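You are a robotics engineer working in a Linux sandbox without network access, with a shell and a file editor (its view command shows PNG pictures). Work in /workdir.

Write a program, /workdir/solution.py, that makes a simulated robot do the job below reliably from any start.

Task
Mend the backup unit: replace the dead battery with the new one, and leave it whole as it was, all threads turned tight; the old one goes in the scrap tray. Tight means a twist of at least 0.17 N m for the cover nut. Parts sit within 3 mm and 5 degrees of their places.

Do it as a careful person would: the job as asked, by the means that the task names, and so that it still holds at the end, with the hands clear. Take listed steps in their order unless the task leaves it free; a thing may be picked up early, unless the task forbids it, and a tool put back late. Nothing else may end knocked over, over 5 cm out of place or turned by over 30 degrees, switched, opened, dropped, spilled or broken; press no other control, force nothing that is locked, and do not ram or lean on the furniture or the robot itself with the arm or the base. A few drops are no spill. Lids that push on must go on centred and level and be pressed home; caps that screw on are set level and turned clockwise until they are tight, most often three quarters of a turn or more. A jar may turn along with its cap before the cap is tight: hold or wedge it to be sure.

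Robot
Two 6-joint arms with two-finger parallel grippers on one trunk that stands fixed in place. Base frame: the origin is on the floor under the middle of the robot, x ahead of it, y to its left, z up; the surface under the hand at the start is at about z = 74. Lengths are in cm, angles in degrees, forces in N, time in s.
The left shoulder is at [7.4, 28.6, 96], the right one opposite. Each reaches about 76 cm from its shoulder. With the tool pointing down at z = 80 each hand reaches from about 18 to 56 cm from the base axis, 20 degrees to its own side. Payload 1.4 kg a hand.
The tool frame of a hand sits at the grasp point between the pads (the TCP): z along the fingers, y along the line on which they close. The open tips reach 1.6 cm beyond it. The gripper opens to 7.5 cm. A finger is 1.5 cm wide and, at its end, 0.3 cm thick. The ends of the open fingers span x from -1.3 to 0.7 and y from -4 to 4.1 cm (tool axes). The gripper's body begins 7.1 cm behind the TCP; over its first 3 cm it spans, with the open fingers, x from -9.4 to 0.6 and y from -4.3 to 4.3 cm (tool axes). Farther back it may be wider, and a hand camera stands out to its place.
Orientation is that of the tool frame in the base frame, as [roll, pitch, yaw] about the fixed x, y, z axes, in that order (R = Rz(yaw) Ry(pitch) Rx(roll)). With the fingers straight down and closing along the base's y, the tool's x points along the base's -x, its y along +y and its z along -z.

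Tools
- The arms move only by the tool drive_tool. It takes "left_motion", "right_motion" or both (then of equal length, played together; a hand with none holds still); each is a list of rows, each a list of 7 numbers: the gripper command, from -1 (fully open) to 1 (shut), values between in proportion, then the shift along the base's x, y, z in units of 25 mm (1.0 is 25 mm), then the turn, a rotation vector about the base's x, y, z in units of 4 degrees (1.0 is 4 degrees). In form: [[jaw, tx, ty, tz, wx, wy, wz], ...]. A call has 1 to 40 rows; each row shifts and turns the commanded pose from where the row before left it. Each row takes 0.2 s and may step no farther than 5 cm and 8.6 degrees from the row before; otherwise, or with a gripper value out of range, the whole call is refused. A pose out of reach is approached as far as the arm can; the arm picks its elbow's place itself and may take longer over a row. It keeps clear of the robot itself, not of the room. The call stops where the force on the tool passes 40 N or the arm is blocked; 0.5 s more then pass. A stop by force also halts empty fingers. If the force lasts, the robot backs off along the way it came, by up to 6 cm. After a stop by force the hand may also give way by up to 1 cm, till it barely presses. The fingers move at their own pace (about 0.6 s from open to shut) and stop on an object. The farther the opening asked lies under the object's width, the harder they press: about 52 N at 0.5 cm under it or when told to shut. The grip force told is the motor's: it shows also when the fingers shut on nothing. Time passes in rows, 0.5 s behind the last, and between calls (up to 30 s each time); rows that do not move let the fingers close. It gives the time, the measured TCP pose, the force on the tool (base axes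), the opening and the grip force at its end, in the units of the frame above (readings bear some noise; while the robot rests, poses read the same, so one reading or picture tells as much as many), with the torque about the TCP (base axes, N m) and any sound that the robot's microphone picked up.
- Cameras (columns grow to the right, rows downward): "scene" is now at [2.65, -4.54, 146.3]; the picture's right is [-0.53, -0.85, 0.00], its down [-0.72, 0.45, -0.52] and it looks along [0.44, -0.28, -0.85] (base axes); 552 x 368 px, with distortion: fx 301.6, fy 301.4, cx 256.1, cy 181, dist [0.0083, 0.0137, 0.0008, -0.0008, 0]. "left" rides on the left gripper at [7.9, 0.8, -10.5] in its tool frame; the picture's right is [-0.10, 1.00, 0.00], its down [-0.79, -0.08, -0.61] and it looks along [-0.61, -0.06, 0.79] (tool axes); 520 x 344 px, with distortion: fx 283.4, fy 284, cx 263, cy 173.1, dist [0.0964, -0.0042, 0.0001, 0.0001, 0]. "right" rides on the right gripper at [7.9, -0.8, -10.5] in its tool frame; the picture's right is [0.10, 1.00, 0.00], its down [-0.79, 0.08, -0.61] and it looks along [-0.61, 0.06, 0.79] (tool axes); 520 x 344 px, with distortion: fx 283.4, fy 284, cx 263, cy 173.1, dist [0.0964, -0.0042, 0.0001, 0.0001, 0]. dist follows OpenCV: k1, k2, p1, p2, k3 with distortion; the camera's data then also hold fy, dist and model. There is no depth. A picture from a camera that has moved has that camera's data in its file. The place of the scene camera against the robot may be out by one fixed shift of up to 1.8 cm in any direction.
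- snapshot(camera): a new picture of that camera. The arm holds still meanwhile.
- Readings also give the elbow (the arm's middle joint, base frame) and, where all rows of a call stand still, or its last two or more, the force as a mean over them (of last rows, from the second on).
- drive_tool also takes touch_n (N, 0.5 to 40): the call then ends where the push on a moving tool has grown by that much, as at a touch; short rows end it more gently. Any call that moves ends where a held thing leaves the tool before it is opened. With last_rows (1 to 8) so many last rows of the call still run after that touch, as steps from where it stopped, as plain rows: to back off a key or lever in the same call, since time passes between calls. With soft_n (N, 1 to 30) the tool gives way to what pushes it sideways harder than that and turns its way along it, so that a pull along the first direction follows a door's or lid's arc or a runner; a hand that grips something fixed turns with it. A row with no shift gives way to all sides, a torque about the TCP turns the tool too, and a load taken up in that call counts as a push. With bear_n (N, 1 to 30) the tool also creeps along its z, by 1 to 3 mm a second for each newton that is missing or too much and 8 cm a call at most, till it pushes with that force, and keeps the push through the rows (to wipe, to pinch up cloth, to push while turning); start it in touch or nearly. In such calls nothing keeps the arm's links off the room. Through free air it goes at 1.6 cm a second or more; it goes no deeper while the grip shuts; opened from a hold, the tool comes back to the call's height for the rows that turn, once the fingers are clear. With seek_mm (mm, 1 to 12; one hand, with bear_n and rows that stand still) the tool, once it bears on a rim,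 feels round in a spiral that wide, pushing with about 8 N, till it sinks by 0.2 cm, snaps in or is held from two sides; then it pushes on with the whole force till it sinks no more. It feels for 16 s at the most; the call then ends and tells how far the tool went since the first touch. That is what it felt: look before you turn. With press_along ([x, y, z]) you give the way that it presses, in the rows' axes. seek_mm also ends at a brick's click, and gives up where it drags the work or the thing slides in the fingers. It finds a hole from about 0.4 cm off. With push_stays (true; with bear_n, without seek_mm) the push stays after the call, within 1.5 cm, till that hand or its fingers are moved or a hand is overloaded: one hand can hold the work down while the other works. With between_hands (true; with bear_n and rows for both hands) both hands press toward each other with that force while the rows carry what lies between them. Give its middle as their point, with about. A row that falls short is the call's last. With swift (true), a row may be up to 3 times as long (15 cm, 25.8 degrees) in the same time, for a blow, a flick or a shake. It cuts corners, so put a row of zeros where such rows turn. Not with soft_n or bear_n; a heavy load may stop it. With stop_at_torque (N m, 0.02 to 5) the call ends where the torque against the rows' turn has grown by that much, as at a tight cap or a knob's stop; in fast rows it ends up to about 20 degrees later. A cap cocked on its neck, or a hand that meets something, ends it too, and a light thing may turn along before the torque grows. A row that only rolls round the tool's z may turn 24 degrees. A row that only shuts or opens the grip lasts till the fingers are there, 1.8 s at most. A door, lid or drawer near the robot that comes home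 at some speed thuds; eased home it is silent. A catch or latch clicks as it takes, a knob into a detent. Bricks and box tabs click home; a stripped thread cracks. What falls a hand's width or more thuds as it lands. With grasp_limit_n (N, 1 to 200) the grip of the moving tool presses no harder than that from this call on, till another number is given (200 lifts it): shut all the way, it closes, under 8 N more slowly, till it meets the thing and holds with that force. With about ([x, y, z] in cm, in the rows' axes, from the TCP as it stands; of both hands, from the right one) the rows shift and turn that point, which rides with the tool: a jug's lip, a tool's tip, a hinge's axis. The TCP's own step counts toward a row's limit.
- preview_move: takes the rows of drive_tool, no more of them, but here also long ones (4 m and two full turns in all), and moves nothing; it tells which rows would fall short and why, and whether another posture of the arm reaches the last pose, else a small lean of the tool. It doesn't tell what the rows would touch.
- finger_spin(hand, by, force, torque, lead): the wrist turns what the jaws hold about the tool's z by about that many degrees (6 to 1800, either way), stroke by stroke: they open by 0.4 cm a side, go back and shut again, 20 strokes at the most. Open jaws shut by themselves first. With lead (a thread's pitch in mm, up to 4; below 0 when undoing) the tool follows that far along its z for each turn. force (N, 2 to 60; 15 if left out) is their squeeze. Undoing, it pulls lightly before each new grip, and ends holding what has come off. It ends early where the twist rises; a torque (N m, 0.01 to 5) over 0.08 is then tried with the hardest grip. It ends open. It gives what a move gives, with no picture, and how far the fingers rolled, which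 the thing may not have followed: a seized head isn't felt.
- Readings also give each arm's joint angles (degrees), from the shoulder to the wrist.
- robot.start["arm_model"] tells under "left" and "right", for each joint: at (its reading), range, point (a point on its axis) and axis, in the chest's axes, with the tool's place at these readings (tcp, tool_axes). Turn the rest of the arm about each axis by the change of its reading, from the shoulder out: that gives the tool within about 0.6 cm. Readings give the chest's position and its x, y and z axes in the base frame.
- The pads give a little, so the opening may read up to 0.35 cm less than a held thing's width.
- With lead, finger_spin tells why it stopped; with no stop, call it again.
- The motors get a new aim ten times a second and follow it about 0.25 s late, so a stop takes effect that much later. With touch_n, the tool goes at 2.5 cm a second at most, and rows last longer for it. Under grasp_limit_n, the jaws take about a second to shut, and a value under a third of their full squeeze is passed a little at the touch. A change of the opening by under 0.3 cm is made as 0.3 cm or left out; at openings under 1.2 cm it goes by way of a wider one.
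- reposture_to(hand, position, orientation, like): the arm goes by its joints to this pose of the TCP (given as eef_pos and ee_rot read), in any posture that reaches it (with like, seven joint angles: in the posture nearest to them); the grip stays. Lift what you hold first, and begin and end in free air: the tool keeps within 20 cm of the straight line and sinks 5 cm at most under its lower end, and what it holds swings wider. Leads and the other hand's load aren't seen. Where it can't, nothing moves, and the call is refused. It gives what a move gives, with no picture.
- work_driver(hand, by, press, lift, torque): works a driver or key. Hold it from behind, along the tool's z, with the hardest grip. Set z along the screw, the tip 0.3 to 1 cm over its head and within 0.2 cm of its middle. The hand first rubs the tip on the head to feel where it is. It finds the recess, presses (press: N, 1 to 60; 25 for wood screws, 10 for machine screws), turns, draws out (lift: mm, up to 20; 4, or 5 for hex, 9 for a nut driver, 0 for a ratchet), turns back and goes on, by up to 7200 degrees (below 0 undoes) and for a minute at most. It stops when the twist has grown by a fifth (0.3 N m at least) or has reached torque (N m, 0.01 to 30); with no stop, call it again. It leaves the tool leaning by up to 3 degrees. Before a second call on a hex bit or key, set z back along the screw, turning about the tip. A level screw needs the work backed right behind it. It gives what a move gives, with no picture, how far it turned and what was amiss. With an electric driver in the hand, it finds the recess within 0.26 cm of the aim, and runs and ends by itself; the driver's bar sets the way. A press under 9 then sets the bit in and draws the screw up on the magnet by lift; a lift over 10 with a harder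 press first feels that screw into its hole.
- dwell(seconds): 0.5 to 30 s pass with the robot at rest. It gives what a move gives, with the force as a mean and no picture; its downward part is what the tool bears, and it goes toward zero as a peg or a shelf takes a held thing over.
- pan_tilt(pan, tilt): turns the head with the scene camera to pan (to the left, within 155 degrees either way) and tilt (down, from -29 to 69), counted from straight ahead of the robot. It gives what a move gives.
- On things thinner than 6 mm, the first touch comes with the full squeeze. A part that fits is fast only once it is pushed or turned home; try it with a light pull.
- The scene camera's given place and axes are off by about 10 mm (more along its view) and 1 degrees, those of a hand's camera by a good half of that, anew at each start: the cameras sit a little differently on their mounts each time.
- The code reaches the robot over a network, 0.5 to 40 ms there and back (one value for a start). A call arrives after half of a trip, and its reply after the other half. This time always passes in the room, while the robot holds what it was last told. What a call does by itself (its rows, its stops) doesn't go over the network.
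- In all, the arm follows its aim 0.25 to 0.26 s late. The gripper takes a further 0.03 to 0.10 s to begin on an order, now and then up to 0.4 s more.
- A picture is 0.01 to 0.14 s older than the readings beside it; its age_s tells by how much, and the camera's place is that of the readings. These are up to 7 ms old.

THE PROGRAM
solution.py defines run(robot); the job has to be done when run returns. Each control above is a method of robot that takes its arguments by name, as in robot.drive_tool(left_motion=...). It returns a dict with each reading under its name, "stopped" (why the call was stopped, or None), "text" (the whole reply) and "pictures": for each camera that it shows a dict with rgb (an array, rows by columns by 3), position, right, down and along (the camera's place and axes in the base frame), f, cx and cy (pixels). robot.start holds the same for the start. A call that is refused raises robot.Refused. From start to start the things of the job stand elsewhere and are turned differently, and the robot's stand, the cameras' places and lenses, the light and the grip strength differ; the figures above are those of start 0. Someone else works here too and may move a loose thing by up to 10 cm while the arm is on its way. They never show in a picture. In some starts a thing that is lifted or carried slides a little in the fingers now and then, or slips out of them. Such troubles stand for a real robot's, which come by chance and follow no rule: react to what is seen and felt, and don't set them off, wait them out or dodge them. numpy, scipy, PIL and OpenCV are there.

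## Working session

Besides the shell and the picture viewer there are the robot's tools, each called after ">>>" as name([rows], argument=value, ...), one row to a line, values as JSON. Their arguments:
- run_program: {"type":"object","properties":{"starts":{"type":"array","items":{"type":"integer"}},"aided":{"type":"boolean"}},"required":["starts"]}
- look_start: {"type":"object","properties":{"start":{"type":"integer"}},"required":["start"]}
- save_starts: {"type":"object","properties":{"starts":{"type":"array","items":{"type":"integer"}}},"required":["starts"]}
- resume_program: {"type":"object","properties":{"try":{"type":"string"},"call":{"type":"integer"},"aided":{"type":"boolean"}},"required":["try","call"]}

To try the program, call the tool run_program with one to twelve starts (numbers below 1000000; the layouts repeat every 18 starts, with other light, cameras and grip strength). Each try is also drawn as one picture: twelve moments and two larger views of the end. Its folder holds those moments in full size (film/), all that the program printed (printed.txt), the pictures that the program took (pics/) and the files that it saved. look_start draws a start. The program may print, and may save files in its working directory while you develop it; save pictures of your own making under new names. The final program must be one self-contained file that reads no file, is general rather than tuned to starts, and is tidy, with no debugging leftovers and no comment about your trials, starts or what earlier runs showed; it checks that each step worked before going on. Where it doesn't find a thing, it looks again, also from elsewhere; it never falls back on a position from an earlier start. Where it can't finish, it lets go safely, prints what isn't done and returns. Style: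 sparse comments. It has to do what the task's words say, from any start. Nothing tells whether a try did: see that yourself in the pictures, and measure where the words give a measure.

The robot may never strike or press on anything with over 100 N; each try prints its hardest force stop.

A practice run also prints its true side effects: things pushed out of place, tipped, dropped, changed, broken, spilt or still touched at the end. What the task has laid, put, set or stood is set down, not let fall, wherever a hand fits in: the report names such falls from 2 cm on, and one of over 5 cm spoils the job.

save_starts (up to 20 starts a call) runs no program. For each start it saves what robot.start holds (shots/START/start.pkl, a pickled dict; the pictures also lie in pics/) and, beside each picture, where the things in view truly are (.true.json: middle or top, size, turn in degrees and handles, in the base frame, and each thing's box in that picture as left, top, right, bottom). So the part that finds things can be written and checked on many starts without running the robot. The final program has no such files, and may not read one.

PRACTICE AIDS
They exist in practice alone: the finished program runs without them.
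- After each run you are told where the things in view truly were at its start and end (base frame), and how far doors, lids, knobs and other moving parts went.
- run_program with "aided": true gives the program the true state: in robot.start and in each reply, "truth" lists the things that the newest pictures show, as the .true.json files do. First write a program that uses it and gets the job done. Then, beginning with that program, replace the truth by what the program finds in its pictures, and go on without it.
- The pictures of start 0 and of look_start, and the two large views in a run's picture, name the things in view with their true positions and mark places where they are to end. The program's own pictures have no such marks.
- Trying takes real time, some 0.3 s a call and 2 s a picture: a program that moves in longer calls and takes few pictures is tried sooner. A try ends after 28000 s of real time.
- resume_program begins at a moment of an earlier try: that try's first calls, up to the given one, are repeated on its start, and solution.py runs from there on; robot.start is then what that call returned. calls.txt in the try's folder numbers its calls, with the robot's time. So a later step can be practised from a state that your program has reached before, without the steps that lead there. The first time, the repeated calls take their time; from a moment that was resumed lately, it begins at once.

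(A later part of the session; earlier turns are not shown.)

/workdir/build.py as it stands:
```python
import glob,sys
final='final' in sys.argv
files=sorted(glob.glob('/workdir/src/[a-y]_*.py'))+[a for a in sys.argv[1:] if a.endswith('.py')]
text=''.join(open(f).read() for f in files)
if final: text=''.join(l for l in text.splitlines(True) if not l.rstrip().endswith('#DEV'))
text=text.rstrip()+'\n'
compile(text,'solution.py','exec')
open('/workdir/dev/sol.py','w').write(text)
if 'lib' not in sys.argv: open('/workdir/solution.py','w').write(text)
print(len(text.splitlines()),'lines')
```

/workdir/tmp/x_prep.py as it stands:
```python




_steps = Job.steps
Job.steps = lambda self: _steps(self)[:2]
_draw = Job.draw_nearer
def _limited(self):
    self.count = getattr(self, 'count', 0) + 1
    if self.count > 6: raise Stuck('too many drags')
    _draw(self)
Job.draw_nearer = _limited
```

```bash
cd /workdir && cat src/h_bench.py src/g_plan.py
```

```text
# ---------------------------------------------------------------- moving about the bench and looking

HOME = np.array([-55.0, -5, 92, 75, 90, 0])


def sits(offset):
    """Whether a part that is so far off its seat counts as sitting in it."""
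    return norm(offset[:2]) < 0.4 and offset[2] < 0.25 and norm(offset[3:5]) < 3.5 and abs(offset[5]) < 10


class Bench:
    """What is known of the things, and how the arms move among them and look at them."""

    def __init__(self, robot):
        self.link = Link(robot)
        self.arms = [Arm(self.link, name) for name in ('left', 'right')]
        self.case, self.tray = Thing('backup unit', CASE), Thing('scrap tray', TRAY)
        self.nuts = [make_nut(f'{side} nut', stud) for side, stud in zip(('left', 'right'), STUDS)]
        self.cover, self.bar, self.bridge = make_cover(), make_bar(), make_bridge()
        self.dead, self.new = make_battery('dead battery', DEAD), make_battery('new battery', NEW)
        for part in (*self.nuts, self.cover, self.bar, self.bridge, self.dead):
            part.inside = True
        self.things = [self.case, self.tray, *self.nuts, self.cover, self.bar, self.bridge, self.dead, self.new]
        self.bare, self.clutter = heights([]) > 0, heights([])
        self.head_error = np.zeros(3)

    def lying(self, *without):
        without += tuple(arm.load for arm in self.arms)
        return [thing for thing in self.things if thing.T is not None and thing not in without]

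    def placed(self, *without):
        return [(thing.shape, thing.T) for thing in self.lying(*without)]

    def terrain(self, *without, claims=()):
        return Terrain(self.bare, self.clutter, self.placed(*without), claims)

    def obstacles(self):
        return grown(np.maximum(heights(self.placed()), self.clutter), 2)

    def note(self, thing, T):
        """Takes a measured pose as the thing's, set level on what carries it."""
        if thing.shape is NUT and not thing.inside:
            T = pose(rz(bearing(T[:3, 3])), T[:3, 3])
        if thing is self.bar and T[:2, 0] @ thing.T[:2, 0] < 0:  # it looks the same both ways
            T = T @ pose(rz(180))
        if thing.astray:
            off_seat, off_table = untwist(inv(self.case.T @ thing.seat) @ T), T @ inv(thing.rest)
            thing.inside = norm(off_seat[:2]) < 0.5 and (thing.shape is NUT or sits(off_seat))
            thing.astray = not thing.inside and (off_table[2, 3] > TABLE + 0.9 or off_table[2, 2] < 0.99)
            T = self.case.T @ thing.seat if thing.inside else T
        if thing is self.case or thing.inside:
            U = T @ inv(thing.seat)
            self.case.T = standing(*apply(U, [0, 0, 6])[:2], yaw_of(U))
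            for part in self.things:
                if part.inside:
                    part.T = self.case.T @ part.seat
        elif thing.astray:
            thing.T = T
        else:
            thing.T = raised(levelled(T @ inv(thing.rest)), 0.4 * (thing is self.dead)) @ thing.rest

    def shape_of(self, thing):
        """The thing's shape; for the unit, with what can be seen of the parts in it."""
        if thing is not self.case:
            return thing.shape
        shape = SHELL if self.cover.inside else CASE
        for part in self.nuts if self.cover.inside else self.things:
            if part.inside:
                shape = shape.plus(part.shape, part.seat[:3, 3])
        return shape

    def travel(self, arm, q):
        """Goes up as far as needed, across and down to the joint angles q."""
        layer, points, u = self.obstacles(), arm.points(), np.linspace(0, 1, 30)[:, None]
        for _ in range(3):
            out, back = rising(arm.side, arm.q), rising(arm.side, q)
            for i, j in sorted(itertools.product(range(len(out)), repeat=2), key=lambda k: k[0] + k[1] + 0.1 * max(k)):
                if clearance(layer, arm.fk(out[i] + u * (back[j] - out[i])), points).min() > 2.5:
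                    break
            else:
                raise Trouble(f'the {arm.name} arm has no free way')
            arrived = arm.follow(paced(arm.side, [*out[:i + 1], *back[j::-1]]))
            log('travel', arm.name, i, j, q.round(), 'miss', arm.q - q)  #DEV
            self.check_load(arm)
            if arrived:
                return
        raise Trouble(f'the {arm.name} arm is held up')

    def check_load(self, arm):
        """Raises if the load has left the fingers."""
        thing = arm.load
        if thing and arm.width < 0.5:
            thing.T, thing.astray = levelled(arm.T @ inv(arm.hold.T)), True
            log('DROPPED', thing.name, gap(self.case.T @ thing.seat, arm.T @ inv(arm.hold.T)))  #DEV
            arm.load, arm.weight = None, 0.0
            arm.relax()
            arm.grip(7.5)
            raise Elsewhere(thing)

    def withdraw(self, *arms):
        for arm in arms:
            if np.abs(arm.q - HOME).max() > 8:
                self.travel(arm, HOME)

    def swing(self, arm, T):
        if arm.room(T) < 1:
            raise Trouble(f'the {arm.name} arm does not reach')
        self.withdraw(*(other for other in self.arms if other is not arm))
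        self.travel(arm, arm.ik(T))

    def try_swing(self, arm, T):
        try:
            self.swing(arm, T)
        except Elsewhere:
            raise
        except Trouble:
            return False
        return True

    def viewpoints(self, arm, point, distance, count, most_lean=50):
        """Tool poses, as unlike as may be, from which the hand's camera shows the point."""
        yaw, lean, d = combos(np.arange(-180, 180, 15), np.arange(-20, most_lean + 1, 10), distance + np.arange(0, 30, 3))
        R = down(yaw, lean)
        T = pose(R, point - d[:, None] * (R @ [-0.25, 0, 0.97]))
        q = arm.ik(T) - arm.offset
        good = (slack(q) > 10) & (q[:, 0] < 50) & (q[:, 0] > -110) & (norm(T[:, :2, 3] - shoulder(arm.side)[:2]) > 18)
        good[good] = clearance(self.obstacles(), T[good], arm.points()) > 4
        if not good.any():
            return []
        good &= d <= d[good].min() + 7
        T, q = T[good], q[good] * [1, 1, 1, 1, 1, 0.6]
        chosen = [np.argmin(d[good] + np.abs(lean[good] - 10) / 5 + np.abs(q[:, 4:] - [90, 0]).sum(1) / 8)]
        while len(chosen) < min(count, len(q)):
            chosen.append(norm(q[:, None] - q[chosen]).min(1).argmax())
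        return list(T[chosen])

    def nearest(self, point):
        """The arms, the free ones and the nearer first."""
        return sorted(self.arms, key=lambda arm: (arm.load is not None, norm(point[:2] - shoulder(arm.side)[:2])))

    def glance(self, pan=None):
        """A picture of the scene camera, with the arms in it marked."""
        if pan is not None:
            self.link.call('pan_tilt', pan=float(pan), tilt=55.0)
        view = View(self.link.call('snapshot', camera='scene')['pictures']['scene'])
        view.camera[:3, 3] -= self.head_error
        view.hide(solid for arm in self.arms for solid in arm.links())
        keep_view(view, 'scene', self.link.readings)  #DEV
        return view

    def loads(self):
        return [(arm.load.shape, arm.T @ inv(arm.hold.T)) for arm in self.arms if arm.load]

    def see(self, thing, view):
        """Measures a thing near its known pose. Gives the pose as the arm that looks must take it."""
        if thing.inside:
            return self.see(self.case, view) @ thing.seat
        shape, others = self.shape_of(thing), self.loads()
        others += [(t.shape, t.T) for t in self.lying(thing) if not (t.inside and thing is self.case)]
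        frame = pose(p=apply(thing.T, shape.blocks().mean((0, 1))))
        level = [((0.4, 0.4, 0.2, 0.6, 0.6, 1.5), 0.6), ((1.5, 1.5, 0.45, 1, 1, 5), 0.42)]
        for spread, fit in [((1, 1, 1, 6, 6, 6), 0.42)] if thing.astray else level:
            match = view.track(shape, thing.T, spread, others, frame)
            likeness = view.likeness(shape, match.T, others)
            log('see', thing.name, spread[0], 'fit', match.fit, match.count, 'like', likeness, gap(thing.T, match.T), 'err', error(thing.name, match.T, thing.shape))  #DEV
            keep_track(view, self, 'see', thing, thing.T, spread, others, frame, match)  #DEV
            if match.fit > fit and match.count > 25 and likeness > (0.2 if match.fit > 0.65 else 0.4):
                self.note(thing, match.T)
                return match.T
        raise Elsewhere(thing)

    def confirm(self, thing, near):
        """Raises unless the head's picture or, if that shows too little, the near one bears out the thing's pose."""
        others = self.placed(thing) + self.loads()
        for view in (self.glance(bearing(thing.T[:3, 3])), near):
            match = view.track(thing.shape, thing.T, (0.6, 0.6, 0.3, 0.6, 0.6, 1.5), others)
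            log('confirm', match.fit, match.count, view.likeness(thing.shape, match.T, others), gap(thing.T, match.T))  #DEV
            if match.count > 60:
                break
        if norm(gap(thing.T, match.T)[:2]) > 1.8 or view.likeness(thing.shape, match.T, others) < 0.45:
            raise Elsewhere(thing)

    def spot(self, thing, view, centre, radius):
        """Searches a picture for a thing that lies on the table."""
        avoid = [t.T[:3, 3] for t in self.lying(thing, self.tray) if not t.inside]
        under = [(TRAY, self.tray.T)] if thing is self.dead else []
        T, score = view.search(self.shape_of(thing), centre, radius, thing.rest, avoid, under, (0.5, 1, 1))
        log('spot', thing.name, score, T is not None and (T[:3, 3], yaw_of(T).round()), 'err', T is not None and error(thing.name, T, thing.shape))  #DEV
        thing.hunch = [T[:3, 3]] if score > 0.3 else []
        if score > 0.5:
            self.note(thing, T)
        return score > 0.5

    def spot_fallen(self, thing, views):
        """Searches pictures for a thing that may lie anyhow; takes the pose that they all bear out best."""
        def support(T):
            matches = [view.track(thing.shape, T, (0.4, 0.4, 0.4, 3, 3, 3), others) for view in views]
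            return np.mean([m.fit * view.likeness(thing.shape, m.T, others, True) for view, m in zip(views, matches)])

        others, over_seat = self.placed(thing), raised(self.case.T @ thing.seat, 1)
        avoid = [nut.T[:3, 3] for nut in self.nuts if nut is not thing and thing.shape is NUT]
        rests = [thing.rest, *(pose(p=height * UP) for height in (2, 4.3, 6.6, 8.9))]
        poses = [view.track(thing.shape, over_seat, (1, 1, 1, 8, 8, 8), others, raised(over_seat, 2)).T for view in views]
        poses += [view.search(thing.shape, thing.T[:3, 3], 18, rest, avoid, others, (1, 8, 8))[0]
                  for view in views for rest in rests]
        score, T = max(((support(T), T) for T in poses if T is not None), key=lambda f: f[0], default=(0, None))
        log('fallen', thing.name, score, T is not None and (T[:3, 3], rotvec(T[:3, :3]), untwist(inv(self.case.T @ thing.seat) @ T), error(thing.name, T, thing.shape)))  #DEV
        if score > 0.12:
            self.note(thing, T)
        return score > 0.12

    def inspect(self, thing):
        """Goes to measure a thing from near by."""
        for arm in self.nearest(thing.T[:3, 3]):
            for T in self.viewpoints(arm, thing.T[:3, 3] + 3 * UP, 12, 2):
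                if self.try_swing(arm, T):
                    return self.see(thing, arm.look())
        raise Trouble(f'no hand can look at the {thing.name}')

    def views(self, centre, count):
        """Goes to look at a place from the hands, steeply first."""
        steep = [(arm, T) for arm in self.nearest(centre) for T in self.viewpoints(arm, np.r_[centre[:2], TABLE], 22, 3, 20)]
        any_way = [(arm, T) for arm in self.nearest(centre) for T in self.viewpoints(arm, np.r_[centre[:2], TABLE], 22, 3)]
        for arm, T in (steep + any_way)[:count]:
            if self.try_swing(arm, T):
                yield arm.look()

    def find(self, thing, centres, radius):
        """Searches round the centres, from the head and then from the hands."""
        if thing.astray and self.spot_fallen(thing, list(self.views(centres[0], 3))):
            return
        if thing.shape is not NUT:
            self.withdraw(*self.arms)
            if self.spot(thing, self.glance(bearing(centres[0])), centres[0], radius):
                return
        for count, centre in itertools.product((1, 7), centres):
            if any(self.spot(thing, view, centre, radius) for view in self.views(centre, count)):
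                return
        raise Trouble(f'the {thing.name} is not found')

    def recover(self, trouble):
        if isinstance(trouble, Elsewhere):
            self.find(trouble.thing, [trouble.thing.T[:3, 3]], 15)

    def persist(self, action, *arguments):
        """Does something, trying again after a setback and looking for what has been moved."""
        for tries_left in range(5, -1, -1):
            try:
                return action(*arguments)
            except Trouble as trouble:
                log('TROUBLE', trouble)  #DEV
                if not tries_left:
                    raise
                self.recover(trouble)

    def calibrate(self, arm, first):
        """Finds the errors of the arm's joint readings from pictures of the closed unit."""
        middle, pivot, seen = pose(p=COVER_TOP * UP), pose(p=shoulder(arm.side)), []
        known = np.r_[self.case.T[:2, 3], yaw_of(self.case.T)]
        spread = [0.7, 0.7, 0.7, 4, 3, 3, 3, 3, 3, 0.6, 0.6, 0.3, *[10 if first else 0.02] * 3]

        def base(x):
            return pivot @ twist(x[6:12]) @ inv(pivot)

        def misfit(x):
            """x holds the errors of the joints, of the shoulder's pose and of the unit's place."""
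            q, units = map(np.array, zip(*seen))
            hands = base(x) @ fk(arm.side, q + x[:6])
            misses = [untwist(T) for T in inv(standing(*known + x[12:]) @ middle) @ hands @ units @ middle]
            misses = (misses / np.repeat([0.12, 0.3], 3)).ravel()
            # The errors turn the hand by degrees, but shift the fingertips little.
            tips = (hands - fk(arm.side, q))[:, :3, 3].mean(0)
            return np.r_[misses / (1 + misses ** 2 / 4) ** 0.25, tips / 0.3, x / spread]

        for T in self.viewpoints(arm, apply(self.case.T, COVER_TOP * UP), 7, 9):
            if not self.try_swing(arm, T):
                continue
            view = arm.look()
            doubt = (0.6, 0.6, 0.3, 1, 1, 1.5) if seen else (1.5, 1.5, 0.4, 3, 3, 3)
            match = view.track(CLOSED, self.case.T, doubt, frame=pose(p=arm.T[:3, 3]))
            log('calibration view', match.fit, gap(self.case.T, match.T))  #DEV
            keep_track(view, self, 'cal', self.case, self.case.T, doubt, [], pose(p=arm.T[:3, 3]), match)  #DEV
            if match.fit > 0.7:
                seen.append((arm.raw + arm.play, inv(arm.T) @ view.track(CLOSED, match.T, (0.3, 0.3, 0.3, 2, 2, 2)).T))
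                x = least_squares(misfit, np.zeros(15)).x
                arm.offset, arm.base = x[:6], base(x)
                if first:
                    self.note(self.case, standing(*known + x[12:]))
                log('offset', x, 'rms', np.sqrt((misfit(x)[:-18].reshape(-1, 6) ** 2).mean(0)), 'err', error('backup unit', standing(*known + x[12:]), CASE))  #DEV
            if len(seen) == (7 if first else 5):
                break
        if first and len(seen) < 3:
            raise Elsewhere(self.case)

    def survey(self):
        pan = self.link.robot.start['head pan, tilt'][0]
        before = self.glance(pan)
        for arm in self.arms:
            arm.find_mount()
            arm.restart()
            self.travel(arm, HOME)
            arm.find_mount()
            arm.grip(7.5)
        view = self.glance().filled(before)
        ahead = rz(pan) @ [55, 0, 0]
        if not self.spot(self.case, view, ahead, 40):
            self.find(self.case, self.case.hunch + [rz(pan + turn) @ [50, 0, 0] for turn in (25, 0, -25, 50, -50)], 25)
        seen_from_head = self.case.T
        missing = [t for t in (self.new, self.tray) if not self.spot(t, view, (ahead + self.case.T[:3, 3]) / 2, 55)]
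        self.bare, self.clutter = bare_ground(view, self.placed())
        for thing in missing:
            self.find(thing, [*thing.hunch, *self.hiding_places(view)], 20)
        for arm in self.nearest(self.case.T[:3, 3]):
            self.persist(self.calibrate, arm, not any(a.offset.any() for a in self.arms))
        self.head_error = seen_from_head[:3, 3] - self.case.T[:3, 3]
        log('head error', self.head_error)  #DEV
        view.camera[:3, 3] -= self.head_error
        for thing in (self.tray, self.new):
            if thing not in missing:
                thing.T = pose(p=-self.head_error) @ thing.T
            self.persist(self.inspect, thing)
        self.bare, self.clutter = bare_ground(view, self.placed())

    def hiding_places(self, view):
        """Points near the known things round which the head has seen no bare table, nearest first."""
        points = np.transpose(combos(np.arange(0, 76, 15.0), np.arange(-75, 76, 15.0), [TABLE]))
        known = np.array([thing.T[:3, 3] for thing in self.lying()])
        far = norm(points[:, None] - known).min(1) + 30 * view.shows(view.project(apply(inv(view.camera), points)))
        return points[np.argsort(far + 30 * self.bare[cells(points)])[:8]]


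# ---------------------------------------------------------------- planning

HOVER = 4.0
DRAG_OPENING = 4.5


class Leg:
    """One carry: which arm takes the thing how, and where it puts it."""

    def __init__(self, arm, grip, start, target, final, cost):
        self.arm, self.grip, self.start, self.target, self.final, self.cost = arm, grip, start, target, final, cost

    def claim(self, thing):
        """Points that the hand and the thing take up at either end."""
        points = np.vstack([apply(self.grip.T, hand_with_fingers(self.grip.opening)), thing.points])
        return np.vstack([apply(self.start, points), apply(self.target, points)])


class Terrain:
    """What a hand that moves one thing has to keep clear of, and where the thing may be put."""

    def __init__(self, bare, clutter, placed, claims=()):
        built = heights(placed)
        layer = np.maximum(built, clutter)
        self.wide, self.tight = grown(layer, 1.5), grown(np.where(layer > 0, layer, -0.7), 0.5)
        self.bare = bare & (built == 0)
        self.ceiling = np.full(layer.shape, 50, 'f4')
        for P in claims:
            np.minimum.at(self.ceiling, cells(P), P[:, 2] - TABLE)
        self.ceiling = -grown(-self.ceiling, 2.5)

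    def crowding(self, T, opening, graze=np.inf):
        """The cost of the things near each tool pose T; graze is that of fingers that might touch them."""
        clear, fingers = clearance(self.wide, T, HAND), clearance(self.tight, T, finger_points(opening + 1))
        return np.where(clear > 0.9, 1 / np.maximum(clear, 0.9), np.inf) + np.where(fingers < 0.1, graze, 0)

    def effort(self, arm, T, opening, lift, graze=np.inf):
        """The cost of each tool pose T; infinite where it or the lift from it is out of reach or blocked."""
        room = np.minimum(arm.room(T), arm.room(raised(T, lift)))
        cost = np.where(room > 3, 25 / np.maximum(room, 3), np.inf)
        cost[room > 3] += self.crowding(T[room > 3], opening, graze)
        return cost

    def ease(self, arms, grips, places):
        """How well the best of the grips can be had on a thing at each of the places; it goes on below zero."""
        best = np.full(len(places), -200.0)
        for arm, grip in itertools.product(arms, grips):
            T = places @ grip.T
            room = np.minimum(arm.room(T), arm.room(raised(T, HOVER))).clip(None, 20) - grip.cost
            k = np.flatnonzero(room > best)
            k = k[self.crowding(T[k], grip.opening) < np.inf]
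            best[k] = room[k]
        return best

    def margin(self, thing, places):
        """How far the thing keeps within the bare table at each of the places."""
        return depth_in(self.bare)[cells(apply(places.astype('f4'), thing.points))].min(-1)

    def spots(self, thing):
        """Poses in which the thing can lie on bare table, and their costs."""
        corners = apply(thing.rest, thing.shape.blocks().reshape(-1, 3))
        low, high = corners.min(0), corners.max(0)
        x, y = combos(*(np.linspace(a, b, int((b - a) / 2) + 2) for a, b in zip(low[:2], high[:2])))
        margin = depth_in(self.bare & (self.ceiling > high[2] + 1))
        i, j = 3 * np.array(np.nonzero(margin[:156:3, ::3] > 1.8))
        k, yaw = combos(np.arange(len(i)), np.arange(0, 360, 15))
        T = standing(XS[i[k]], YS[j[k]], yaw)
        least = margin[cells(apply(T.astype('f4'), np.c_[x, y, 0 * x]))].min(1)
        return T[least > 1.8] @ thing.rest, 6 / least[least > 1.8].clip(0, 6)


def tray_margin(T):
    """How far a battery with the pose T in the tray keeps from its walls."""
    return ([7.2, 9.2] - np.abs(apply(T, DEAD.blocks()[0])[..., :2])).min((-1, -2))


def tray_spots(tray):
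    T = standing(*combos(np.arange(-4, 4.1), np.arange(-6, 6.1), np.arange(0, 360, 10)), 0.4)
    T = T[tray_margin(T) > 1.6]
    return tray @ T, 6 / tray_margin(T)


def plan_route(arms, terrain, thing, goals, goal_costs, seated=None, relay=True, held=None):
    """The cheapest carries that bring the thing to one of the goals, by way of the table if need be.

    A goal in the unit comes with the terrain `seated`. With held = (arm, grip) the thing is in that hand."""
    def efforts(ways, places, within=None, graze=0):
        ground, *limits = (within, thing.lift, graze) if within else (terrain, HOVER)
        return np.array([ground.effort(arm, places @ grip.T, grip.opening, *limits) for arm, grip in ways])

    def grip_costs(ways):
        return np.array([grip.cost for _, grip in ways])

    ways = [(arm, grip) for arm in arms for grip in thing.grips if not grip.skew]
    if held:
        first, first_cost = [held], np.zeros((1, 1))
    else:
        first = ways if thing.inside else list(itertools.product(arms, thing.grips))
        within = (thing.inside or thing.astray) and terrain
        cost = grip_costs(first) + efforts(first, thing.T[None], within, 8 * thing.astray)[:, 0]
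        first, first_cost = list(itertools.compress(first, cost < np.inf)), cost[cost < np.inf, None]
    if not first or not len(goals):
        return []
    cost = first_cost + efforts(first, goals, seated) + goal_costs
    cost[[bool(seated and grip.skew) for _, grip in first]] = np.inf
    i, goal = np.unravel_index(cost.argmin(), cost.shape)
    best, least = [Leg(*first[i], thing.T, goals[goal], True, cost[i, goal])], cost[i, goal]
    if relay and least > 7:
        spots, spot_costs = terrain.spots(thing)
        if len(spots):
            table, first_table = efforts(ways, spots), efforts(first, spots)
            ends, onward, stages = goals, efforts(ways, goals, seated) + goal_costs, []
            for _ in range(2):
                total = table + (onward.min(1) + grip_costs(ways) + 3)[:, None]
                stages.insert(0, (total.argmin(0), onward.argmin(1), ends))
                value = total.min(0) + spot_costs
                cost = first_cost + first_table + value
                i, spot = np.unravel_index(cost.argmin(), cost.shape)
                if cost[i, spot] < least:
                    least = cost[i, spot]
                    best = [Leg(*first[i], thing.T, spots[spot], False, least)]
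                    for way_at, end_of, places in stages:
                        way = way_at[spot]
                        spot = end_of[way]
                        best.append(Leg(*ways[way], best[-1].target, places[spot], places is goals, least))
                ends, onward = spots, table + value
    return best if least < np.inf else []


def dragged(point, move):
    """How a battery moves, in its own frame, when that point on it is dragged along."""
    T, lever = np.eye(4), np.array([-point[1], point[0]])
    for _ in range(8):
        step = np.linalg.solve(np.eye(2) + np.outer(lever, lever) / 24, (move @ T[:3, :3])[:2] / 8)
        T = T @ standing(*step, np.degrees(step @ lever / 24), 0)
    return T


@functools.cache
def possible_drags():
    """In a battery's frame: tool poses with the upper pad on its top, the moves and their outcomes."""
    turn, lean, roll = combos(np.arange(0, 360, 10), (55, 60), (-90, 90))
    R = down(turn, lean) @ rz(roll)
    across = DRAG_OPENING * R[:, :, 1] * np.sign(R[:, 2:, 1])
    moves = [length * rz(way)[:, 0] for way in range(0, 360, 20) for length in (3.6, 7)]
    moves = np.array([move for move in moves if abs(move[1]) < 3.7])  # more might tip it over
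    found = []
    for point in itertools.product((-3.6, 3.6), (-0.8, 0.8), [5.2]):
        lower_tip = point - across + np.reshape([-1, 0, 1], (3, 1, 1)) * R[:, :, 0]
        clear = (np.abs(lower_tip[..., :2]) - [4.85, 2.15]).max(-1).min(0) > 0.7
        starts = pose(R, point - across / 2 - 1.6 * R[:, :, 2])
        found.append((starts[clear], moves, [dragged(point, move) for move in moves]))
    return found


def drags(arm, terrain, battery, place, lengthwise):
    """The drags that the arm can give a battery at that place: cost, arm, start, end and outcome."""
    for starts, moves, outcomes in possible_drags():
        starts, outcomes = place @ starts, place @ outcomes
        costs = terrain.effort(arm, starts, DRAG_OPENING, HOVER) / 4
        k = np.argsort(costs)[:min(12, np.isfinite(costs).sum())]
        if len(k):
            ends = pose(p=moves @ place[:3, :3].T)[:, None] @ starts[k]
            costs = costs[k] + terrain.effort(arm, ends, DRAG_OPENING, HOVER) / 4
            costs += lengthwise * (moves[:, :1] / norm(moves)[:, None]) ** 4
            for cost, end, outcome, margin in zip(costs, ends, outcomes, terrain.margin(battery, outcomes)):
                if cost.min() < np.inf and margin > 0.7:
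                    yield 1 + cost.min(), arm, starts[k[cost.argmin()]], end[cost.argmin()], outcome


def plan_drag(arms, terrain, battery, lengthwise):
    """The first of a few drags that bring a battery well within reach; gives arm, start, end and outcome."""
    chains = [(0, None, battery.T)]
    for _ in range(6):
        longer = [(cost + more, first or drag, drag[-1]) for (cost, first, place), arm in itertools.product(chains, arms)
                  for more, *drag in drags(arm, terrain, battery, place, lengthwise)]
        if not longer:
            break
        longer.sort(key=lambda chain: -chain[0])
        chains = list({(*np.round(c[2][:2, 3] / 1.2), round(yaw_of(c[2]) / 6)): c for c in longer}.values())
        costs, places = np.array([chain[0] for chain in chains]), np.array([chain[2] for chain in chains])
        farther = pose(p=unit(places[:, :3, 3] * [1, 1, 0])) @ places
        ease = np.minimum(*(terrain.ease(arms, battery.grips, T) for T in (places, farther)))
        order = np.argsort(costs - ease.clip(None, 10))
        if ease[order[0]] > 3:
            return chains[order[0]][1]
        chains = [chains[i] for i in order[:16]]
    raise Trouble(f'the {battery.name} is out of reach')


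class Stroke:
    """How an arm works a nut: its grip, and the tool's yaws at either end of a stroke and where it has most room."""

    def __init__(self, arm, grip, low, high, best):
        self.arm, self.grip, self.low, self.high, self.best = arm, grip, low, high, best
        self.axis = None

    def at(self, yaw):
        return self.axis @ pose(rz(yaw)) @ self.grip.T

    def yaw(self):
        return self.low + (yaw_of(inv(self.axis) @ self.arm.T @ inv(self.grip.T)) - self.low + 60) % 360 - 60

    def turn(self, end, step, **options):
        """Turns the tool about the nut's axis to the yaw `end`."""
        start = self.yaw()
        yaws = start + (end - start) * eased(abs(end - start) / step)
        return self.arm.follow(self.arm.ik(self.at(yaws)), swift=True, **options)

    def let_go(self):
        self.arm.relax()
        self.arm.grip(self.grip.opening)


def plan_stroke(ways, terrain, nut, seat):
    found, yaws = [], np.arange(-360, 360, 5)
    for arm, grip in ways:
        T = seat @ pose(rz(yaws)) @ grip.T
        room = np.minimum(arm.room(T), arm.room(raised(T, 2)))
        free = np.isfinite(terrain.effort(arm, T, grip.opening, nut.lift, 0)) & (room > 7)
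        for bend in (62, 52, 44, 36):
            good = free & (arm.ik(raised(T, 1))[:, 2] > bend)
            run = max((r[good[r]] for r in np.split(np.arange(len(yaws)), np.flatnonzero(~good))), key=len)
            if len(run) > 8:
                trim = max(0, len(run) - 43) // 2
                run = run[trim:len(run) - trim]
                low, high, best = yaws[[run[0], run[-1], run[3 + room[run[3:]].argmax()]]]
                cost = 600 / (high - low) + abs(grip.lean - 15) / 20 + (62 - bend) / 8
                found.append((cost, Stroke(arm, grip, low, high, best)))
    if not found:
        raise Trouble(f'no arm can turn the {nut.name}')
    return min(found, key=lambda f: f[0])[1]
```

```bash
cd /workdir && cat src/d_parts.py src/e_ground.py src/f_arm.py
```

```text
# ---------------------------------------------------------------- the parts
# The unit's frame: origin on the table under its middle, x along it, its label towards -y.

BEIGE, CREAM, WHITE, STEEL = (170, 172, 152), (218, 215, 170), (190, 190, 185), (150, 150, 150)
GREY, DARK, BLACK, HOLE = (75, 75, 78), (45, 45, 48), (38, 38, 38), (10, 10, 10)
ORANGE, RED, YELLOW, BLUE = (200, 115, 40), (150, 40, 40), (175, 150, 25), (45, 55, 105)
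GREEN, BOARD, CASING, CORROSION = (60, 140, 80), (25, 55, 35), (44, 44, 44), (130, 150, 130)
STUDS = [(-7.2, -3.1), (7.2, -3.1)]
STUD_TOP, COVER_TOP, PITCH = 9.9, 8.8, 0.08


def case_shape():
    s = Shape(step=0.4)
    for k, (x, y) in zip((-1, 1), STUDS):
        s.box((-10, 10), (6.5 * k, 6.23 * k), (0.5, 4), GREY).box((10 * k, 9.73 * k), (-6.5, 6.5), (0.5, 4), GREY)
        s.cylinder(x, y, 0.25, (0.8, 7.5), GREY, 0).cylinder(x, y, 0.25, (7.5, STUD_TOP), STEEL, 0.5)
        for y, out in ((-4.42, -1), (0.02, 1)):
            s.box((4.93 * k, 5.26 * k), (y + 0.33 * out, y - 1.2 * out), (0.8, 2.9), DARK, step=0.3)
            s.box((3.73 * k, 5.26 * k), (y + 0.33 * out, y), (0.8, 2.9), DARK, step=0.3)
        s.box((1.8 * k, 1.57 * k), (1.9, 3.3), (1.3, 5), WHITE, step=0.25)
        s.box((-1.8, 1.8), (2.6 + 0.7 * k, 2.6 + 0.47 * k), (1.3, 5), WHITE, step=0.25)
    s.box((-10, 10), (-6.5, 6.5), (0.5, 0.8), GREY, weight=0).box((-8.8, 8.8), (0.58, 5.65), (1.26, 1.3), BOARD)
    s.box((-8.5, -4.52), (1.6, 5.2), (1.3, 3.77), GREY)
    s.box((-7.56, -5.45), (1.33, 5.48), (1.3, 4), YELLOW, 0.3, step=0.3)
    for x, y in ((5, 4.4), (6.6, 4.4), (8, 2.4)):
        s.cylinder(x, y, 0.58, (1.3, 3.12), BLUE, step=0.3)
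    return s


def cover_shape():
    s = Shape((0, 0, 4), 0.4).box((-10, 10), (-6.5, 6.5), (4, COVER_TOP), BEIGE)
    printed = (COVER_TOP, COVER_TOP + 0.01)
    for x in -8 + 0.801 * np.arange(20):
        s.box((x, x + 0.28), (2.83, 5.42), printed, BLACK, step=0.6)
    s.box((-3.51, 3.51), (-5.3, -2.29), printed, CREAM)
    return s.box((-3.16, 3.16), (-0.77, 0.77), (8.86, 10.96), BLACK, 0.2, step=0.25)


def nut_shape():
    s = Shape(step=0.2).cylinder(0, 0, 1.2, (0.42, 1.58), BLACK).cylinder(0, 0, 0.75, (0, 0.42), BLACK, 0)
    return s.cylinder(0, 0, 0.28, (1.58, 1.59), HOLE, step=0.15)


def bar_shape():
    s = Shape((0, -3.1, 6)).box((-8.2, 8.2), (-3.99, -2.21), (6, 6.47), ORANGE)
    for x, y in STUDS:
        s.cylinder(x, y, 0.34, (6.47, 6.48), BLACK, step=0.15)
    return s.box((-2.9, 2.9), (-3.8, -2.4), (6.47, 8.38), ORANGE, 0.35)


def bridge_shape():
    s = Shape((0, 2.6, 4.2), 0.25).box((-1.8, 1.8), (1.83, 3.47), (5.08, 8.13), RED, 0.28)
    s.box((-1.2, 1.2), (2.5, 2.7), (4.2, 5.08), YELLOW, weight=0)
    return s.box((-1.2, 1.2), (-0.07, 1.83), (6.6, 6.93), RED).box((-4.2, 4.2), (-1.38, -0.07), (6.58, 6.93), RED, 0.06)


def battery_shape(dead):
    s = Shape().box((-4.85, 4.85), (-2.15, 2.15), (0, 5.2), CASING)
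    s.box((-2, 2), (-1.7, 0.3), (5.2, 5.21), ORANGE if dead else GREEN).box((2.85, 4.25), (0.8, 1.9), (5.2, 5.34), RED)
    for k in (-1, 1):
        s.box((3.25 * k, 3.87 * k), (1, 1.84), (5.22, 5.6), STEEL, weight=0.5)
        if dead:
            s.box((2.3 * k, 4.2 * k), (-0.5, 1.3), (5.2, 5.21), CORROSION, weight=0)
    s.box((-4.28, 4.28), (-2.16, -2.15), (0.77, 3), STEEL if dead else WHITE)
    return s.box((-4.28, 4.28), (-2.16, -2.15), (3, 4.18), GREY if dead else GREEN)


def tray_shape():
    s = Shape(step=0.5).box((-7.5, 7.5), (-9.5, 9.5), (0, 0.4), RED, weight=0)
    for k in (-1, 1):
        s.box((-7.5, 7.5), (9.5 * k, 9.2 * k), (0, 3.5), RED).box((7.5 * k, 7.2 * k), (-9.5, 9.5), (0, 3.5), RED)
    return s


CASE, COVER, NUT, BAR, BRIDGE = case_shape(), cover_shape(), nut_shape(), bar_shape(), bridge_shape()
DEAD, NEW, TRAY = battery_shape(dead=True), battery_shape(dead=False), tray_shape()
SHELL = Shape(step=0.4).box((-10, 10), (-6.5, 6.5), (0.5, 4), GREY).plus(COVER, (0, 0, 4))
CLOSED = SHELL.plus(NUT, (*STUDS[0], COVER_TOP)).plus(NUT, (*STUDS[1], COVER_TOP))


class Grip:
    """The tool's pose on a part. With a skew it is rolled about the part's length, and the pads meet it askew."""

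    def __init__(self, point, yaw, lean, width, cost=0.0, skew=0):
        self.T, self.lean, self.skew = pose(rx(skew) @ down(yaw, lean), point), lean, skew
        self.width, self.opening = width, min(width + 2.2 + abs(skew) / 12, 7.5)
        self.cost = cost + abs(lean - 8) / 25 + max(0, lean - 40) / 4

    def turned(self, angle):
        grip = copy.copy(self)
        grip.T = pose(rz(angle)) @ self.T
        return grip


class Thing:
    def __init__(self, name, shape, weight=0.0, seat=(0, 0, 0), grips=(), lift=0.0, entry=0.0, rest=np.eye(4)):
        self.name, self.shape, self.weight, self.grips = name, shape, weight, list(grips)
        self.seat, self.rest = pose(p=seat), rest  # its pose in the unit, and when lying on a table
        self.lift, self.entry = lift, entry  # heights over the seat: clear of its guides, meeting them
        self.T, self.hunch, self.claims = None, [], []
        self.inside, self.astray = False, False  # astray: it has fallen and may lie anyhow
        corners = shape.blocks().reshape(-1, 3)
        low, high = corners.min(0), corners.max(0)
        self.points = np.transpose(combos(*np.linspace(low, high, 7).T[:2], [low[2]]))

    def shun(self, grip):
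        """Makes a grip that failed, and those like it, a later choice."""
        for other in self.grips:
            other.cost += 3 * (norm(gap(other.T, grip.T) / np.repeat([1.2, 20], 3)) < 1)


def make_nut(name, stud):
    grips = [Grip((0, 0, 2.05), 0, lean, 2.3) for lean in (0, 8, 15, 22, 30, 38)]
    return Thing(name, NUT, 0.1, (*stud, COVER_TOP), grips, lift=4, entry=STUD_TOP - COVER_TOP)


def make_cover():
    leans = range(-8, 41, 8)
    grips = [Grip((0, 0, 6.75), yaw, lean, 1.55) for yaw in (0, 180) for lean in leans]
    grips += [Grip((0, 0, 6.6), yaw, lean, 6.3, cost=2) for yaw in (90, 270) for lean in leans]
    return Thing('cover', COVER, 2.0, (0, 0, 4), grips, lift=7, entry=1.4)


def make_bar():
    leans = range(-8, 41, 8)
    grips = [Grip((0, 0, 2.65), yaw, lean, 1.35, cost=1.5) for yaw in (0, 180) for lean in leans]
    grips += [Grip((0, 0, 2.5), yaw, lean, 5.6) for yaw in (90, 270) for lean in leans]
    return Thing('clamp bar', BAR, 0.3, (0, -3.1, 6), grips, lift=5.2, entry=STUD_TOP - 6)


def make_bridge():
    grips = [Grip((0, 0, 3.6), yaw, lean, 3.55, cost) for yaw, cost in ((90, 0), (270, 3)) for lean in range(-24, 41, 8)]
    return Thing('contact bridge', BRIDGE, 0.3, (0, 2.6, 4.2), grips, lift=4, entry=0.8,
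                 rest=pose(rx(32), (0, 0, 0.05)))


def make_battery(name, shape):
    grips = [Grip((x, 0, 4.4), yaw, lean, 4.3, abs(x) / 2)
             for x in (-3, -1.5, 0, 1.5, 3) for yaw in (0, 180) for lean in (-8, 0, 10, 20, 30, 40, 48, 55, 60)]
    grips += [Grip((x, -skew / 90, 4.2), yaw, lean, 4.3, abs(x) / 2 + 7 + abs(skew) / 6, skew)
              for x in (-3, 0, 3) for yaw in (0, 180) for lean in (0, 15, 30, 40) for skew in (-24, -12, 12, 24)]
    return Thing(name, shape, 5.5, (0, -2.2, 0.8), grips, lift=6, entry=2.1)


# ---------------------------------------------------------------- the ground and what stands on it

CELL = 0.5
XS, YS = np.arange(0, 115, CELL), np.arange(-85, 85, CELL)
SURFACE_TINTS = [((-0.21, -0.14), 0.08), ((0.04, -0.07), 0.06), ((0.21, -0.39), 0.085)]  # log red, blue over green


def cells(P):
    return (np.round((P[..., 0] - XS[0]) / CELL).astype(int).clip(0, len(XS) - 1),
            np.round((P[..., 1] - YS[0]) / CELL).astype(int).clip(0, len(YS) - 1))


def paint(layer, points, value):
    cv2.fillConvexPoly(layer, cv2.convexHull(np.transpose(cells(points)[::-1]).astype('i4')), float(value))


def grown(layer, radius):
    size = 2 * round(radius / CELL) + 1
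    return cv2.dilate(layer, cv2.getStructuringElement(cv2.MORPH_ELLIPSE, (size, size)))


def depth_in(mask):
    return cv2.distanceTransform(mask.astype('u1'), cv2.DIST_L2, 5) * CELL


def heights(placed):
    layer = np.zeros((len(XS), len(YS)), 'f4')
    for corners in sorted((b for shape, T in placed for b in apply(T, shape.blocks())), key=lambda b: b[:, 2].max()):
        paint(layer, corners, corners[:, 2].max() - TABLE)
    return layer


def closed(mask, radius):
    return depth_in(depth_in(~mask) <= radius) > radius


def bare_ground(view, placed):
    """Where the picture shows bare table top, and how high the unknown things behind it may be."""
    def covered(points):
        eye, layer = view.camera[:3, 3], np.zeros(shown.shape, 'u1')
        for P in points:
            paint(layer, np.vstack([P[P[:, 2] < TABLE + 12], eye + (P - eye) * (eye[2] - TABLE) / (eye[2] - P[:, 2:])]), 1)
        return grown(layer, 1.5) > 0

    colour, shown = view.flat(XS, YS, TABLE)
    colour = cv2.GaussianBlur(colour, (0, 0), 0.8)
    known = covered([apply(T, shape.blocks().reshape(-1, 3)) for shape, T in placed])
    plain = (norm(np.dstack(np.gradient(colour, axis=(0, 1)))) < 0.08) & shown & ~known
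    tint = cv2.GaussianBlur(colour[..., ::2] - colour[..., 1:2], (0, 0), 1.5)

    def surfaces(cast):
        mat, bench, wood = (plain & (norm(tint - cast - t) < spread) for t, spread in SURFACE_TINTS)
        return mat, bench & (colour[..., 1] > np.percentile(colour[shown, 1], 95) - 0.5), wood

    steps = np.arange(-0.1, 0.11, 0.025)
    mat, bench, wood = max(map(surfaces, np.transpose(combos(steps, steps))),
                           key=lambda s: 2 * s[0].sum() + s[1].sum() + s[2].sum())
    # Paper looks like the bench: keep only wide stretches, and keep off the rim of what lies behind them.
    bench, wood = (~closed(~(closed(m, 1.1) | known), 3.4) for m in (bench, wood))
    bare = closed(mat | bench | wood | known, 2.1)
    labels = cv2.connectedComponents(bare.astype('u1'))[1]
    bare &= np.isin(labels, labels[known])
    if (bare & ~known).sum() * CELL ** 2 < 500:
        raise Trouble('the bench is not seen')
    grid = np.stack(np.meshgrid(XS, YS, indexing='ij'), -1)
    behind = np.any([bare[cells(grid * k)] for k in np.arange(0.3, 0.95, 0.02)], 0)
    clutter = behind & shown & ~bare
    clutter |= bench & ~known & (depth_in(depth_in(clutter) < 3) < 6.5)
    return bare & ~clutter, np.minimum(1.4 * depth_in(clutter), 27)


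def hand_points():
    """Points on the outside of the gripper's body, the camera and the wrist, in tool axes."""
    body = np.transpose(combos(np.linspace(-9.4, 0.6, 6), np.linspace(-4.3, 4.3, 5), (-7.1, -10)))
    camera = [(x, y, z) for x, z in ((6.3, -10), (7.9, -10), (9.7, -11.2), (10.3, -12.6)) for y in (-2.2, 0, 2.2)]
    bracket = np.transpose(combos((2, 4), (-1.5, 1.5), (-12,)))
    angle, z = combos(np.radians(range(0, 360, 45)), (-14, -18, -22, -26))
    return np.vstack([body, camera, bracket, np.c_[4.5 * np.cos(angle) - 4.4, 4.5 * np.sin(angle), z]])


def finger_points(width):
    return np.vstack([np.linspace(a, b, 3, False) for side in (-1, 1) for v in [finger(side, width)]
                      for a, b in zip(v[:6], v[1:7])])


def hand_with_fingers(width):
    return np.vstack([HAND, finger_points(width)])


def clearance(layer, T, points):
    """Least height of the points, carried by each pose T, over the layer."""
    P = apply(T.astype('f4'), points)
    return (P[..., 2] - TABLE - layer[cells(P)]).min(-1)


HAND = hand_points()


# ---------------------------------------------------------------- the arms

FRICTION = np.array([0.23, 0.88, 0.58, 0.5, 0.45, 0.32])  # how far a motor trails its command
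PLAY = np.array([0.16, 0.07, 0.03, 0.07, 0.08, 0.08])  # how far a link trails its motor
STIFFNESS = np.repeat([146, 18], 3)  # N cm per degree
ROW_UNITS = np.repeat([2.5, 4], 3)


class Link:
    """The robot and its latest readings."""

    def __init__(self, robot):
        self.robot, self.readings, self.knocks = robot, dict(robot.start), 0
        note_call(robot.start); DEV['calls'] = 0  #DEV

    def call(self, name, **arguments):
        try:
            reply = getattr(self.robot, name)(**arguments)
        except self.robot.Refused as refusal:
            raise Trouble(f'{name} was refused ({refusal})') from refusal
        self.readings.update(reply)
        note_call(reply)  #DEV
        knocked = 'passed its limit' in (reply.get('stopped') or '')
        self.knocks = self.knocks + 1 if knocked else max(self.knocks - 0.1, 0)
        if knocked and self.knocks > 6:
            raise Stuck('an arm keeps meeting something')
        return reply


class Arm:
    """A soft arm. Joint angles and poses are calibrated ones; commands allow for friction and load."""

    def __init__(self, link, name):
        self.link, self.name, self.side = link, name, 1 if name == 'left' else -1
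        self.offset, self.play, self.base = np.zeros(6), np.zeros(6), np.eye(4)
        self.mount, self.mount_fit, self.jaw = None, -1.0, -1.0
        self.load, self.hold, self.weight = None, None, 0.0
        self.lag = np.r_[np.zeros(6), FRICTION]  # the error of the commanded pose, and the joints' friction
        self.doubt = np.diag(0.07 * self.lag) ** 2
        self._read()
        self._rebase()

    def _rebase(self):
        """Rows only tell changes to the robot's command; takes it to be the measured pose now."""
        self.aim, self.aim_q, self.heading = fk(self.side, self.raw), self.raw, np.zeros(6)
        self.lag[:6] = self.doubt[:6] = self.doubt[:, :6] = 0
        self.doubt[:6, :6] = np.diag(np.repeat([0.25, 0.4], 3)) ** 2

    def restart(self):
        self._rebase()
        self.link.call('reposture_to', hand=self.name, position=self.reading('eef_pos').tolist(),
                       orientation=self.reading('ee_rot').tolist(), like=self.reading('joint angles').tolist())
        self._read()

    def reading(self, key):
        return np.array(self.link.readings[f'{self.name}_{key}'])

    def _read(self):
        q, scale = np.delete(self.reading('joint angles'), 2), np.repeat([200, 33], 3)
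        T = pose(Rotation.from_euler('xyz', self.reading('ee_rot'), degrees=True).as_matrix(), self.reading('eef_pos'))
        J = scale[:, None] * jacobian(self.side, q)
        self.raw = q + np.linalg.solve(J.T @ J + 1100 * np.eye(6), J.T @ (scale * gap(fk(self.side, q), T)))

    def fk(self, q):
        return self.base @ fk(self.side, q)

    def ik(self, T):
        return ik(self.side, inv(self.base) @ T)

    def room(self, T):
        return slack(self.ik(T) - self.offset)

    @property
    def q(self):
        return self.raw + self.offset + self.play

    @property
    def T(self):
        return self.fk(self.q)

    @property
    def width(self):
        return float(self.reading('width'))

    def _send(self, aims, **options):
        rows = []
        for T in aims:
            for U in between(self.aim, T, *((14, 25.5) if options.get('swift') else (4.9, 8.5))):
                row = (gap(self.aim, U) / ROW_UNITS).round(2)
                rows.append([self.jaw, *row.tolist()])
                self.aim = shifted(self.aim, row * ROW_UNITS)
        for i in range(0, len(rows), 40):
            reply = self.link.call('drive_tool', **{self.name + '_motion': rows[i:i + 40]}, **options)
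            self._read()
            keep('moves3', dict(call=DEV['calls'], arm=self.name, raw=self.raw, aim=self.aim, aim_q=self.aim_q, heading=self.heading, weight=self.weight, mode=DEV.get('mode'), F=self.reading('contact_force'), M=self.reading('torque'), lag=self.lag.copy(), width=self.width, stopped=reply['stopped'], rows=len(rows) - i))  #DEV
            if reply['stopped']:
                log('STOPPED', reply['stopped'])  #DEV
                self._rebase()
                return False
        return True

    def _rubbing(self, q):
        """The way and the share in which each joint's friction acts; the shoulder's grows with the reach."""
        reach = norm((apply(fk(self.side, q), -WRIST_TO_TCP) - shoulder(self.side))[:2])
        return self.heading * [1, 0.1 + reach / 44, 1, 1, 1, 1]

    def follow(self, path, free=True, push=0.0, pull=(0, 0), opening=None, **options):
        """Goes through joint angles, pushing down and pulling along with these forces if met. Free moves teach the lag."""
        start = at = turned_at = self.q
        aims = []
        if opening is not None:
            self.jaw, aims = float(np.clip(1 - opening / 3.75, -1, 1)), [self.aim]
        for q in path:
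            go = np.abs(q - at) > 0.06
            turned_at = np.where(go & (np.sign(q - at) != self.heading), at, turned_at)
            self.heading, at = np.where(go, np.sign(q - at), self.heading), np.where(go, q, at)
            self.aim_q = np.where(go, q - self.offset + self.heading * PLAY + self._rubbing(q) * self.lag[6:], self.aim_q)
            sag = np.r_[pull, self.weight - push] @ np.degrees(jacobian(self.side, q)[:3]) / STIFFNESS
            aims.append(shifted(fk(self.side, np.clip(self.aim_q + sag, *LIMITS.T)), self.lag[:6]))
        DEV['mode'] = dict(free=free, push=push, n=len(path), options=options, start=start - self.offset, at=at - self.offset, turned_at=turned_at - self.offset)  #DEV
        arrived = self._send(aims, **options)
        self.play = np.clip(turned_at - self.raw - self.offset, -PLAY, PLAY)
        if arrived and free and not push:
            miss = gap(self.T, self.fk(at))
            if norm(miss[:3]) > 3.5 or norm(miss[3:]) > 7:
                log('SHORT', self.q - at)  #DEV
                self.restart()
                return False
            self._learn((at != start) & ((self.q - turned_at) * self.heading > np.where(turned_at == start, 0.02, 2.5)))
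        return arrived

    def _learn(self, moved):
        """A Kalman step on the lag, from the joints that have come to rest behind their command."""
        self.doubt += np.diag(np.r_[np.repeat([0.013, 0.06], 3), 0.01 * FRICTION]) ** 2
        if moved.any():
            spread, rubbing = np.linalg.pinv(jacobian(self.side, self.raw), 1e-3), self._rubbing(self.raw)
            H = np.c_[spread, np.diag(rubbing)][moved]
            miss = (self.aim_q - self.raw - rubbing * self.lag[6:])[moved]
            S = H @ self.doubt @ H.T + np.diag(0.12 * (0.3 + FRICTION[moved])) ** 2 + 0.003 * H[:, :3] @ H[:, :3].T
            K = self.doubt @ H.T @ np.linalg.inv(S * max(1, miss @ np.linalg.solve(S, miss) / 12))
            self.lag, self.doubt = self.lag + K @ miss, self.doubt - K @ H @ self.doubt
            self.aim_q = self.aim_q - spread @ K[:6] @ miss

    def line(self, T, step=2.5, **options):
        end, d = self.ik(T), gap(self.T, T)
        if slack(end - self.offset) < -4:
            raise Trouble(f'the {self.name} arm does not reach')
        shares = eased(max(norm(d[:3]), np.abs(end - self.q).max() / 3) / step)
        return self.follow(self.ik(shifted(self.T, shares[:, None] * d)), **options)

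    def nudge(self, T, point=(0, 0, 0), tolerance=(0.05, 0.05, 0.1, 0.6, 0.6, 0.4), **options):
        """A fine step towards T with those joints that are worth unsticking."""
        J = jacobian(self.side, self.q, point) / np.array(tolerance)[:, None]
        miss = gap(self.T @ pose(p=point), T @ pose(p=point)) / tolerance

        def step(use):
            dq = np.linalg.lstsq(J * use, miss, rcond=None)[0]
            return dq * (np.abs(dq) > 0.07)

        def cost(dq):
            scatter = (dq != 0) * np.where(np.sign(dq) == self.heading, 0.05, 0.12) * (0.4 + FRICTION)
            return ((J @ dq - miss) ** 2).sum() + ((J * scatter) ** 2).sum()

        return self.follow([self.q + min(map(step, itertools.product((0, 1), repeat=6)), key=cost)], **options)

    def settle(self, T, within):
        for _ in range(4):
            miss = norm(gap(self.T, T)[:3])
            if miss > 0.5:
                self.line(T, step=1)
            elif miss > within:
                self.nudge(T)

    def pulls(self, T, height):
        """Pulls lightly at what is gripped at the pose T; tells whether it comes up."""
        self.line(raised(T, height), step=0.4, push=-1.5)
        log('pull', gap(T, self.T), self.reading('contact_force'))  #DEV
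        return self.T[2, 3] > T[2, 3] + 0.45 * height

    def relax(self):
        """Brings the command to where the arm is, so that it stays there when it lets go."""
        self.heading, self.aim_q = np.zeros(6), self.raw
        self.follow([self.q], free=False)

    def grip(self, opening, **options):
        self.follow([], free=False, opening=opening, **options)

    def points(self):
        """Points on the hand and on what it holds, in tool axes."""
        points = hand_with_fingers(self.width)
        return np.vstack([points, apply(inv(self.hold.T), self.load.points)]) if self.load else points

    def links(self):
        """Convex sets of points round the upper arm, the forearm and the hand."""
        cube = np.transpose(combos(*[(-5.5, 5.5)] * 3))
        joints = shoulder(self.side), self.reading('elbow'), apply(self.T, [-4.4, 0, -24])
        return [np.vstack([a + cube, b + cube]) for a, b in zip(joints, joints[1:])] + [apply(self.T, self.points())]

    def _snapshot(self):
        return View(self.link.call('snapshot', camera=self.name)['pictures'][self.name])

    def find_mount(self):
        """Measures how the camera sits on the hand."""
        self.grip(5.5)
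        view = self._snapshot()
        match = view.fit_fingers(self.width, inv(view.camera) @ fk(self.side, self.raw))
        log('mount', match.fit, untwist(inv(inv(view.camera) @ fk(self.side, self.raw)) @ match.T))  #DEV
        if match.fit > self.mount_fit:
            self.mount, self.mount_fit = match.T, match.fit

    def look(self):
        view = self._snapshot()
        view.camera = self.T @ inv(self.mount)
        view.hide_fingers(self.width, self.mount)
        keep_view(view, self.name, self.link.readings, mount=self.mount, raw=self.raw, offset=self.offset, heading=self.heading, play=self.play, base=self.base)  #DEV
        return view
```

```bash
cd /workdir && python build.py tmp/x_prep.py && cat tmp/sm.py
```

```text
2094 lines
import sys,re,glob
for pat in sys.argv[1:]:
  for d in sorted(glob.glob(f'/workdir/runs/{pat}*')):
    print('##',d.split('/')[-1])
    try: L=open(d+'/log.txt').read().splitlines()
    except FileNotFoundError: continue
    step=''; out=[]; do=[]
    for l in L:
        w=l.split(); k=w[2] if len(w)>2 else ''
        if k=='===': step=w[4]; continue
        show=k in('TROUBLE','SHORT','DROPPED','bad','pinch','slide','push','pushed','restored') or (k=='STOPPED' and 'torque grew' not in l) or (k=='spot' and step!='0')
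        if k=='above':
            m=re.search(r'above (\D+) (\d+)',l); show=int(m.group(2))>0
        if k=='rubbed': show=True
        if k=='see':
            m=re.search(r'fit (\S+) (\d+) like (\S+) \[(.*?)\]',l); g=[float(x) for x in m.group(4).split()]
            show=float(m.group(1))<.5 or float(m.group(3))<.5 or max(map(abs,g[:2]))>1
        if k=='gauge':
            m=re.search(r'fit (\S+) (\d+) in tool \[(.*?)\]',l); g=[float(x) for x in m.group(3).split()]
            show=float(m.group(1))<.55 or max(map(abs,g[:3]))>.4 or max(map(abs,g[3:]))>3
        if k=='seat':
            m=re.search(r'(\S+) \[(.*?)\]',l); g=[float(x) for x in m.group(2).split()]
            show=float(m.group(1))<.5 or max(map(abs,g[:3]))>.2 or max(map(abs,g[3:5]))>2.5
        if k=='do' and 'True' in l: show=True
        if k=='wrench' and float(re.search(r'\[(.*?)\]',l).group(1).split()[2])>.4: show=True
        if k=='route' and 'NONE' in l: show=True
        if show: print(' s'+step,re.sub(r'\s+',' ',l.replace('np.float64','').replace('array',''))[:170])
```

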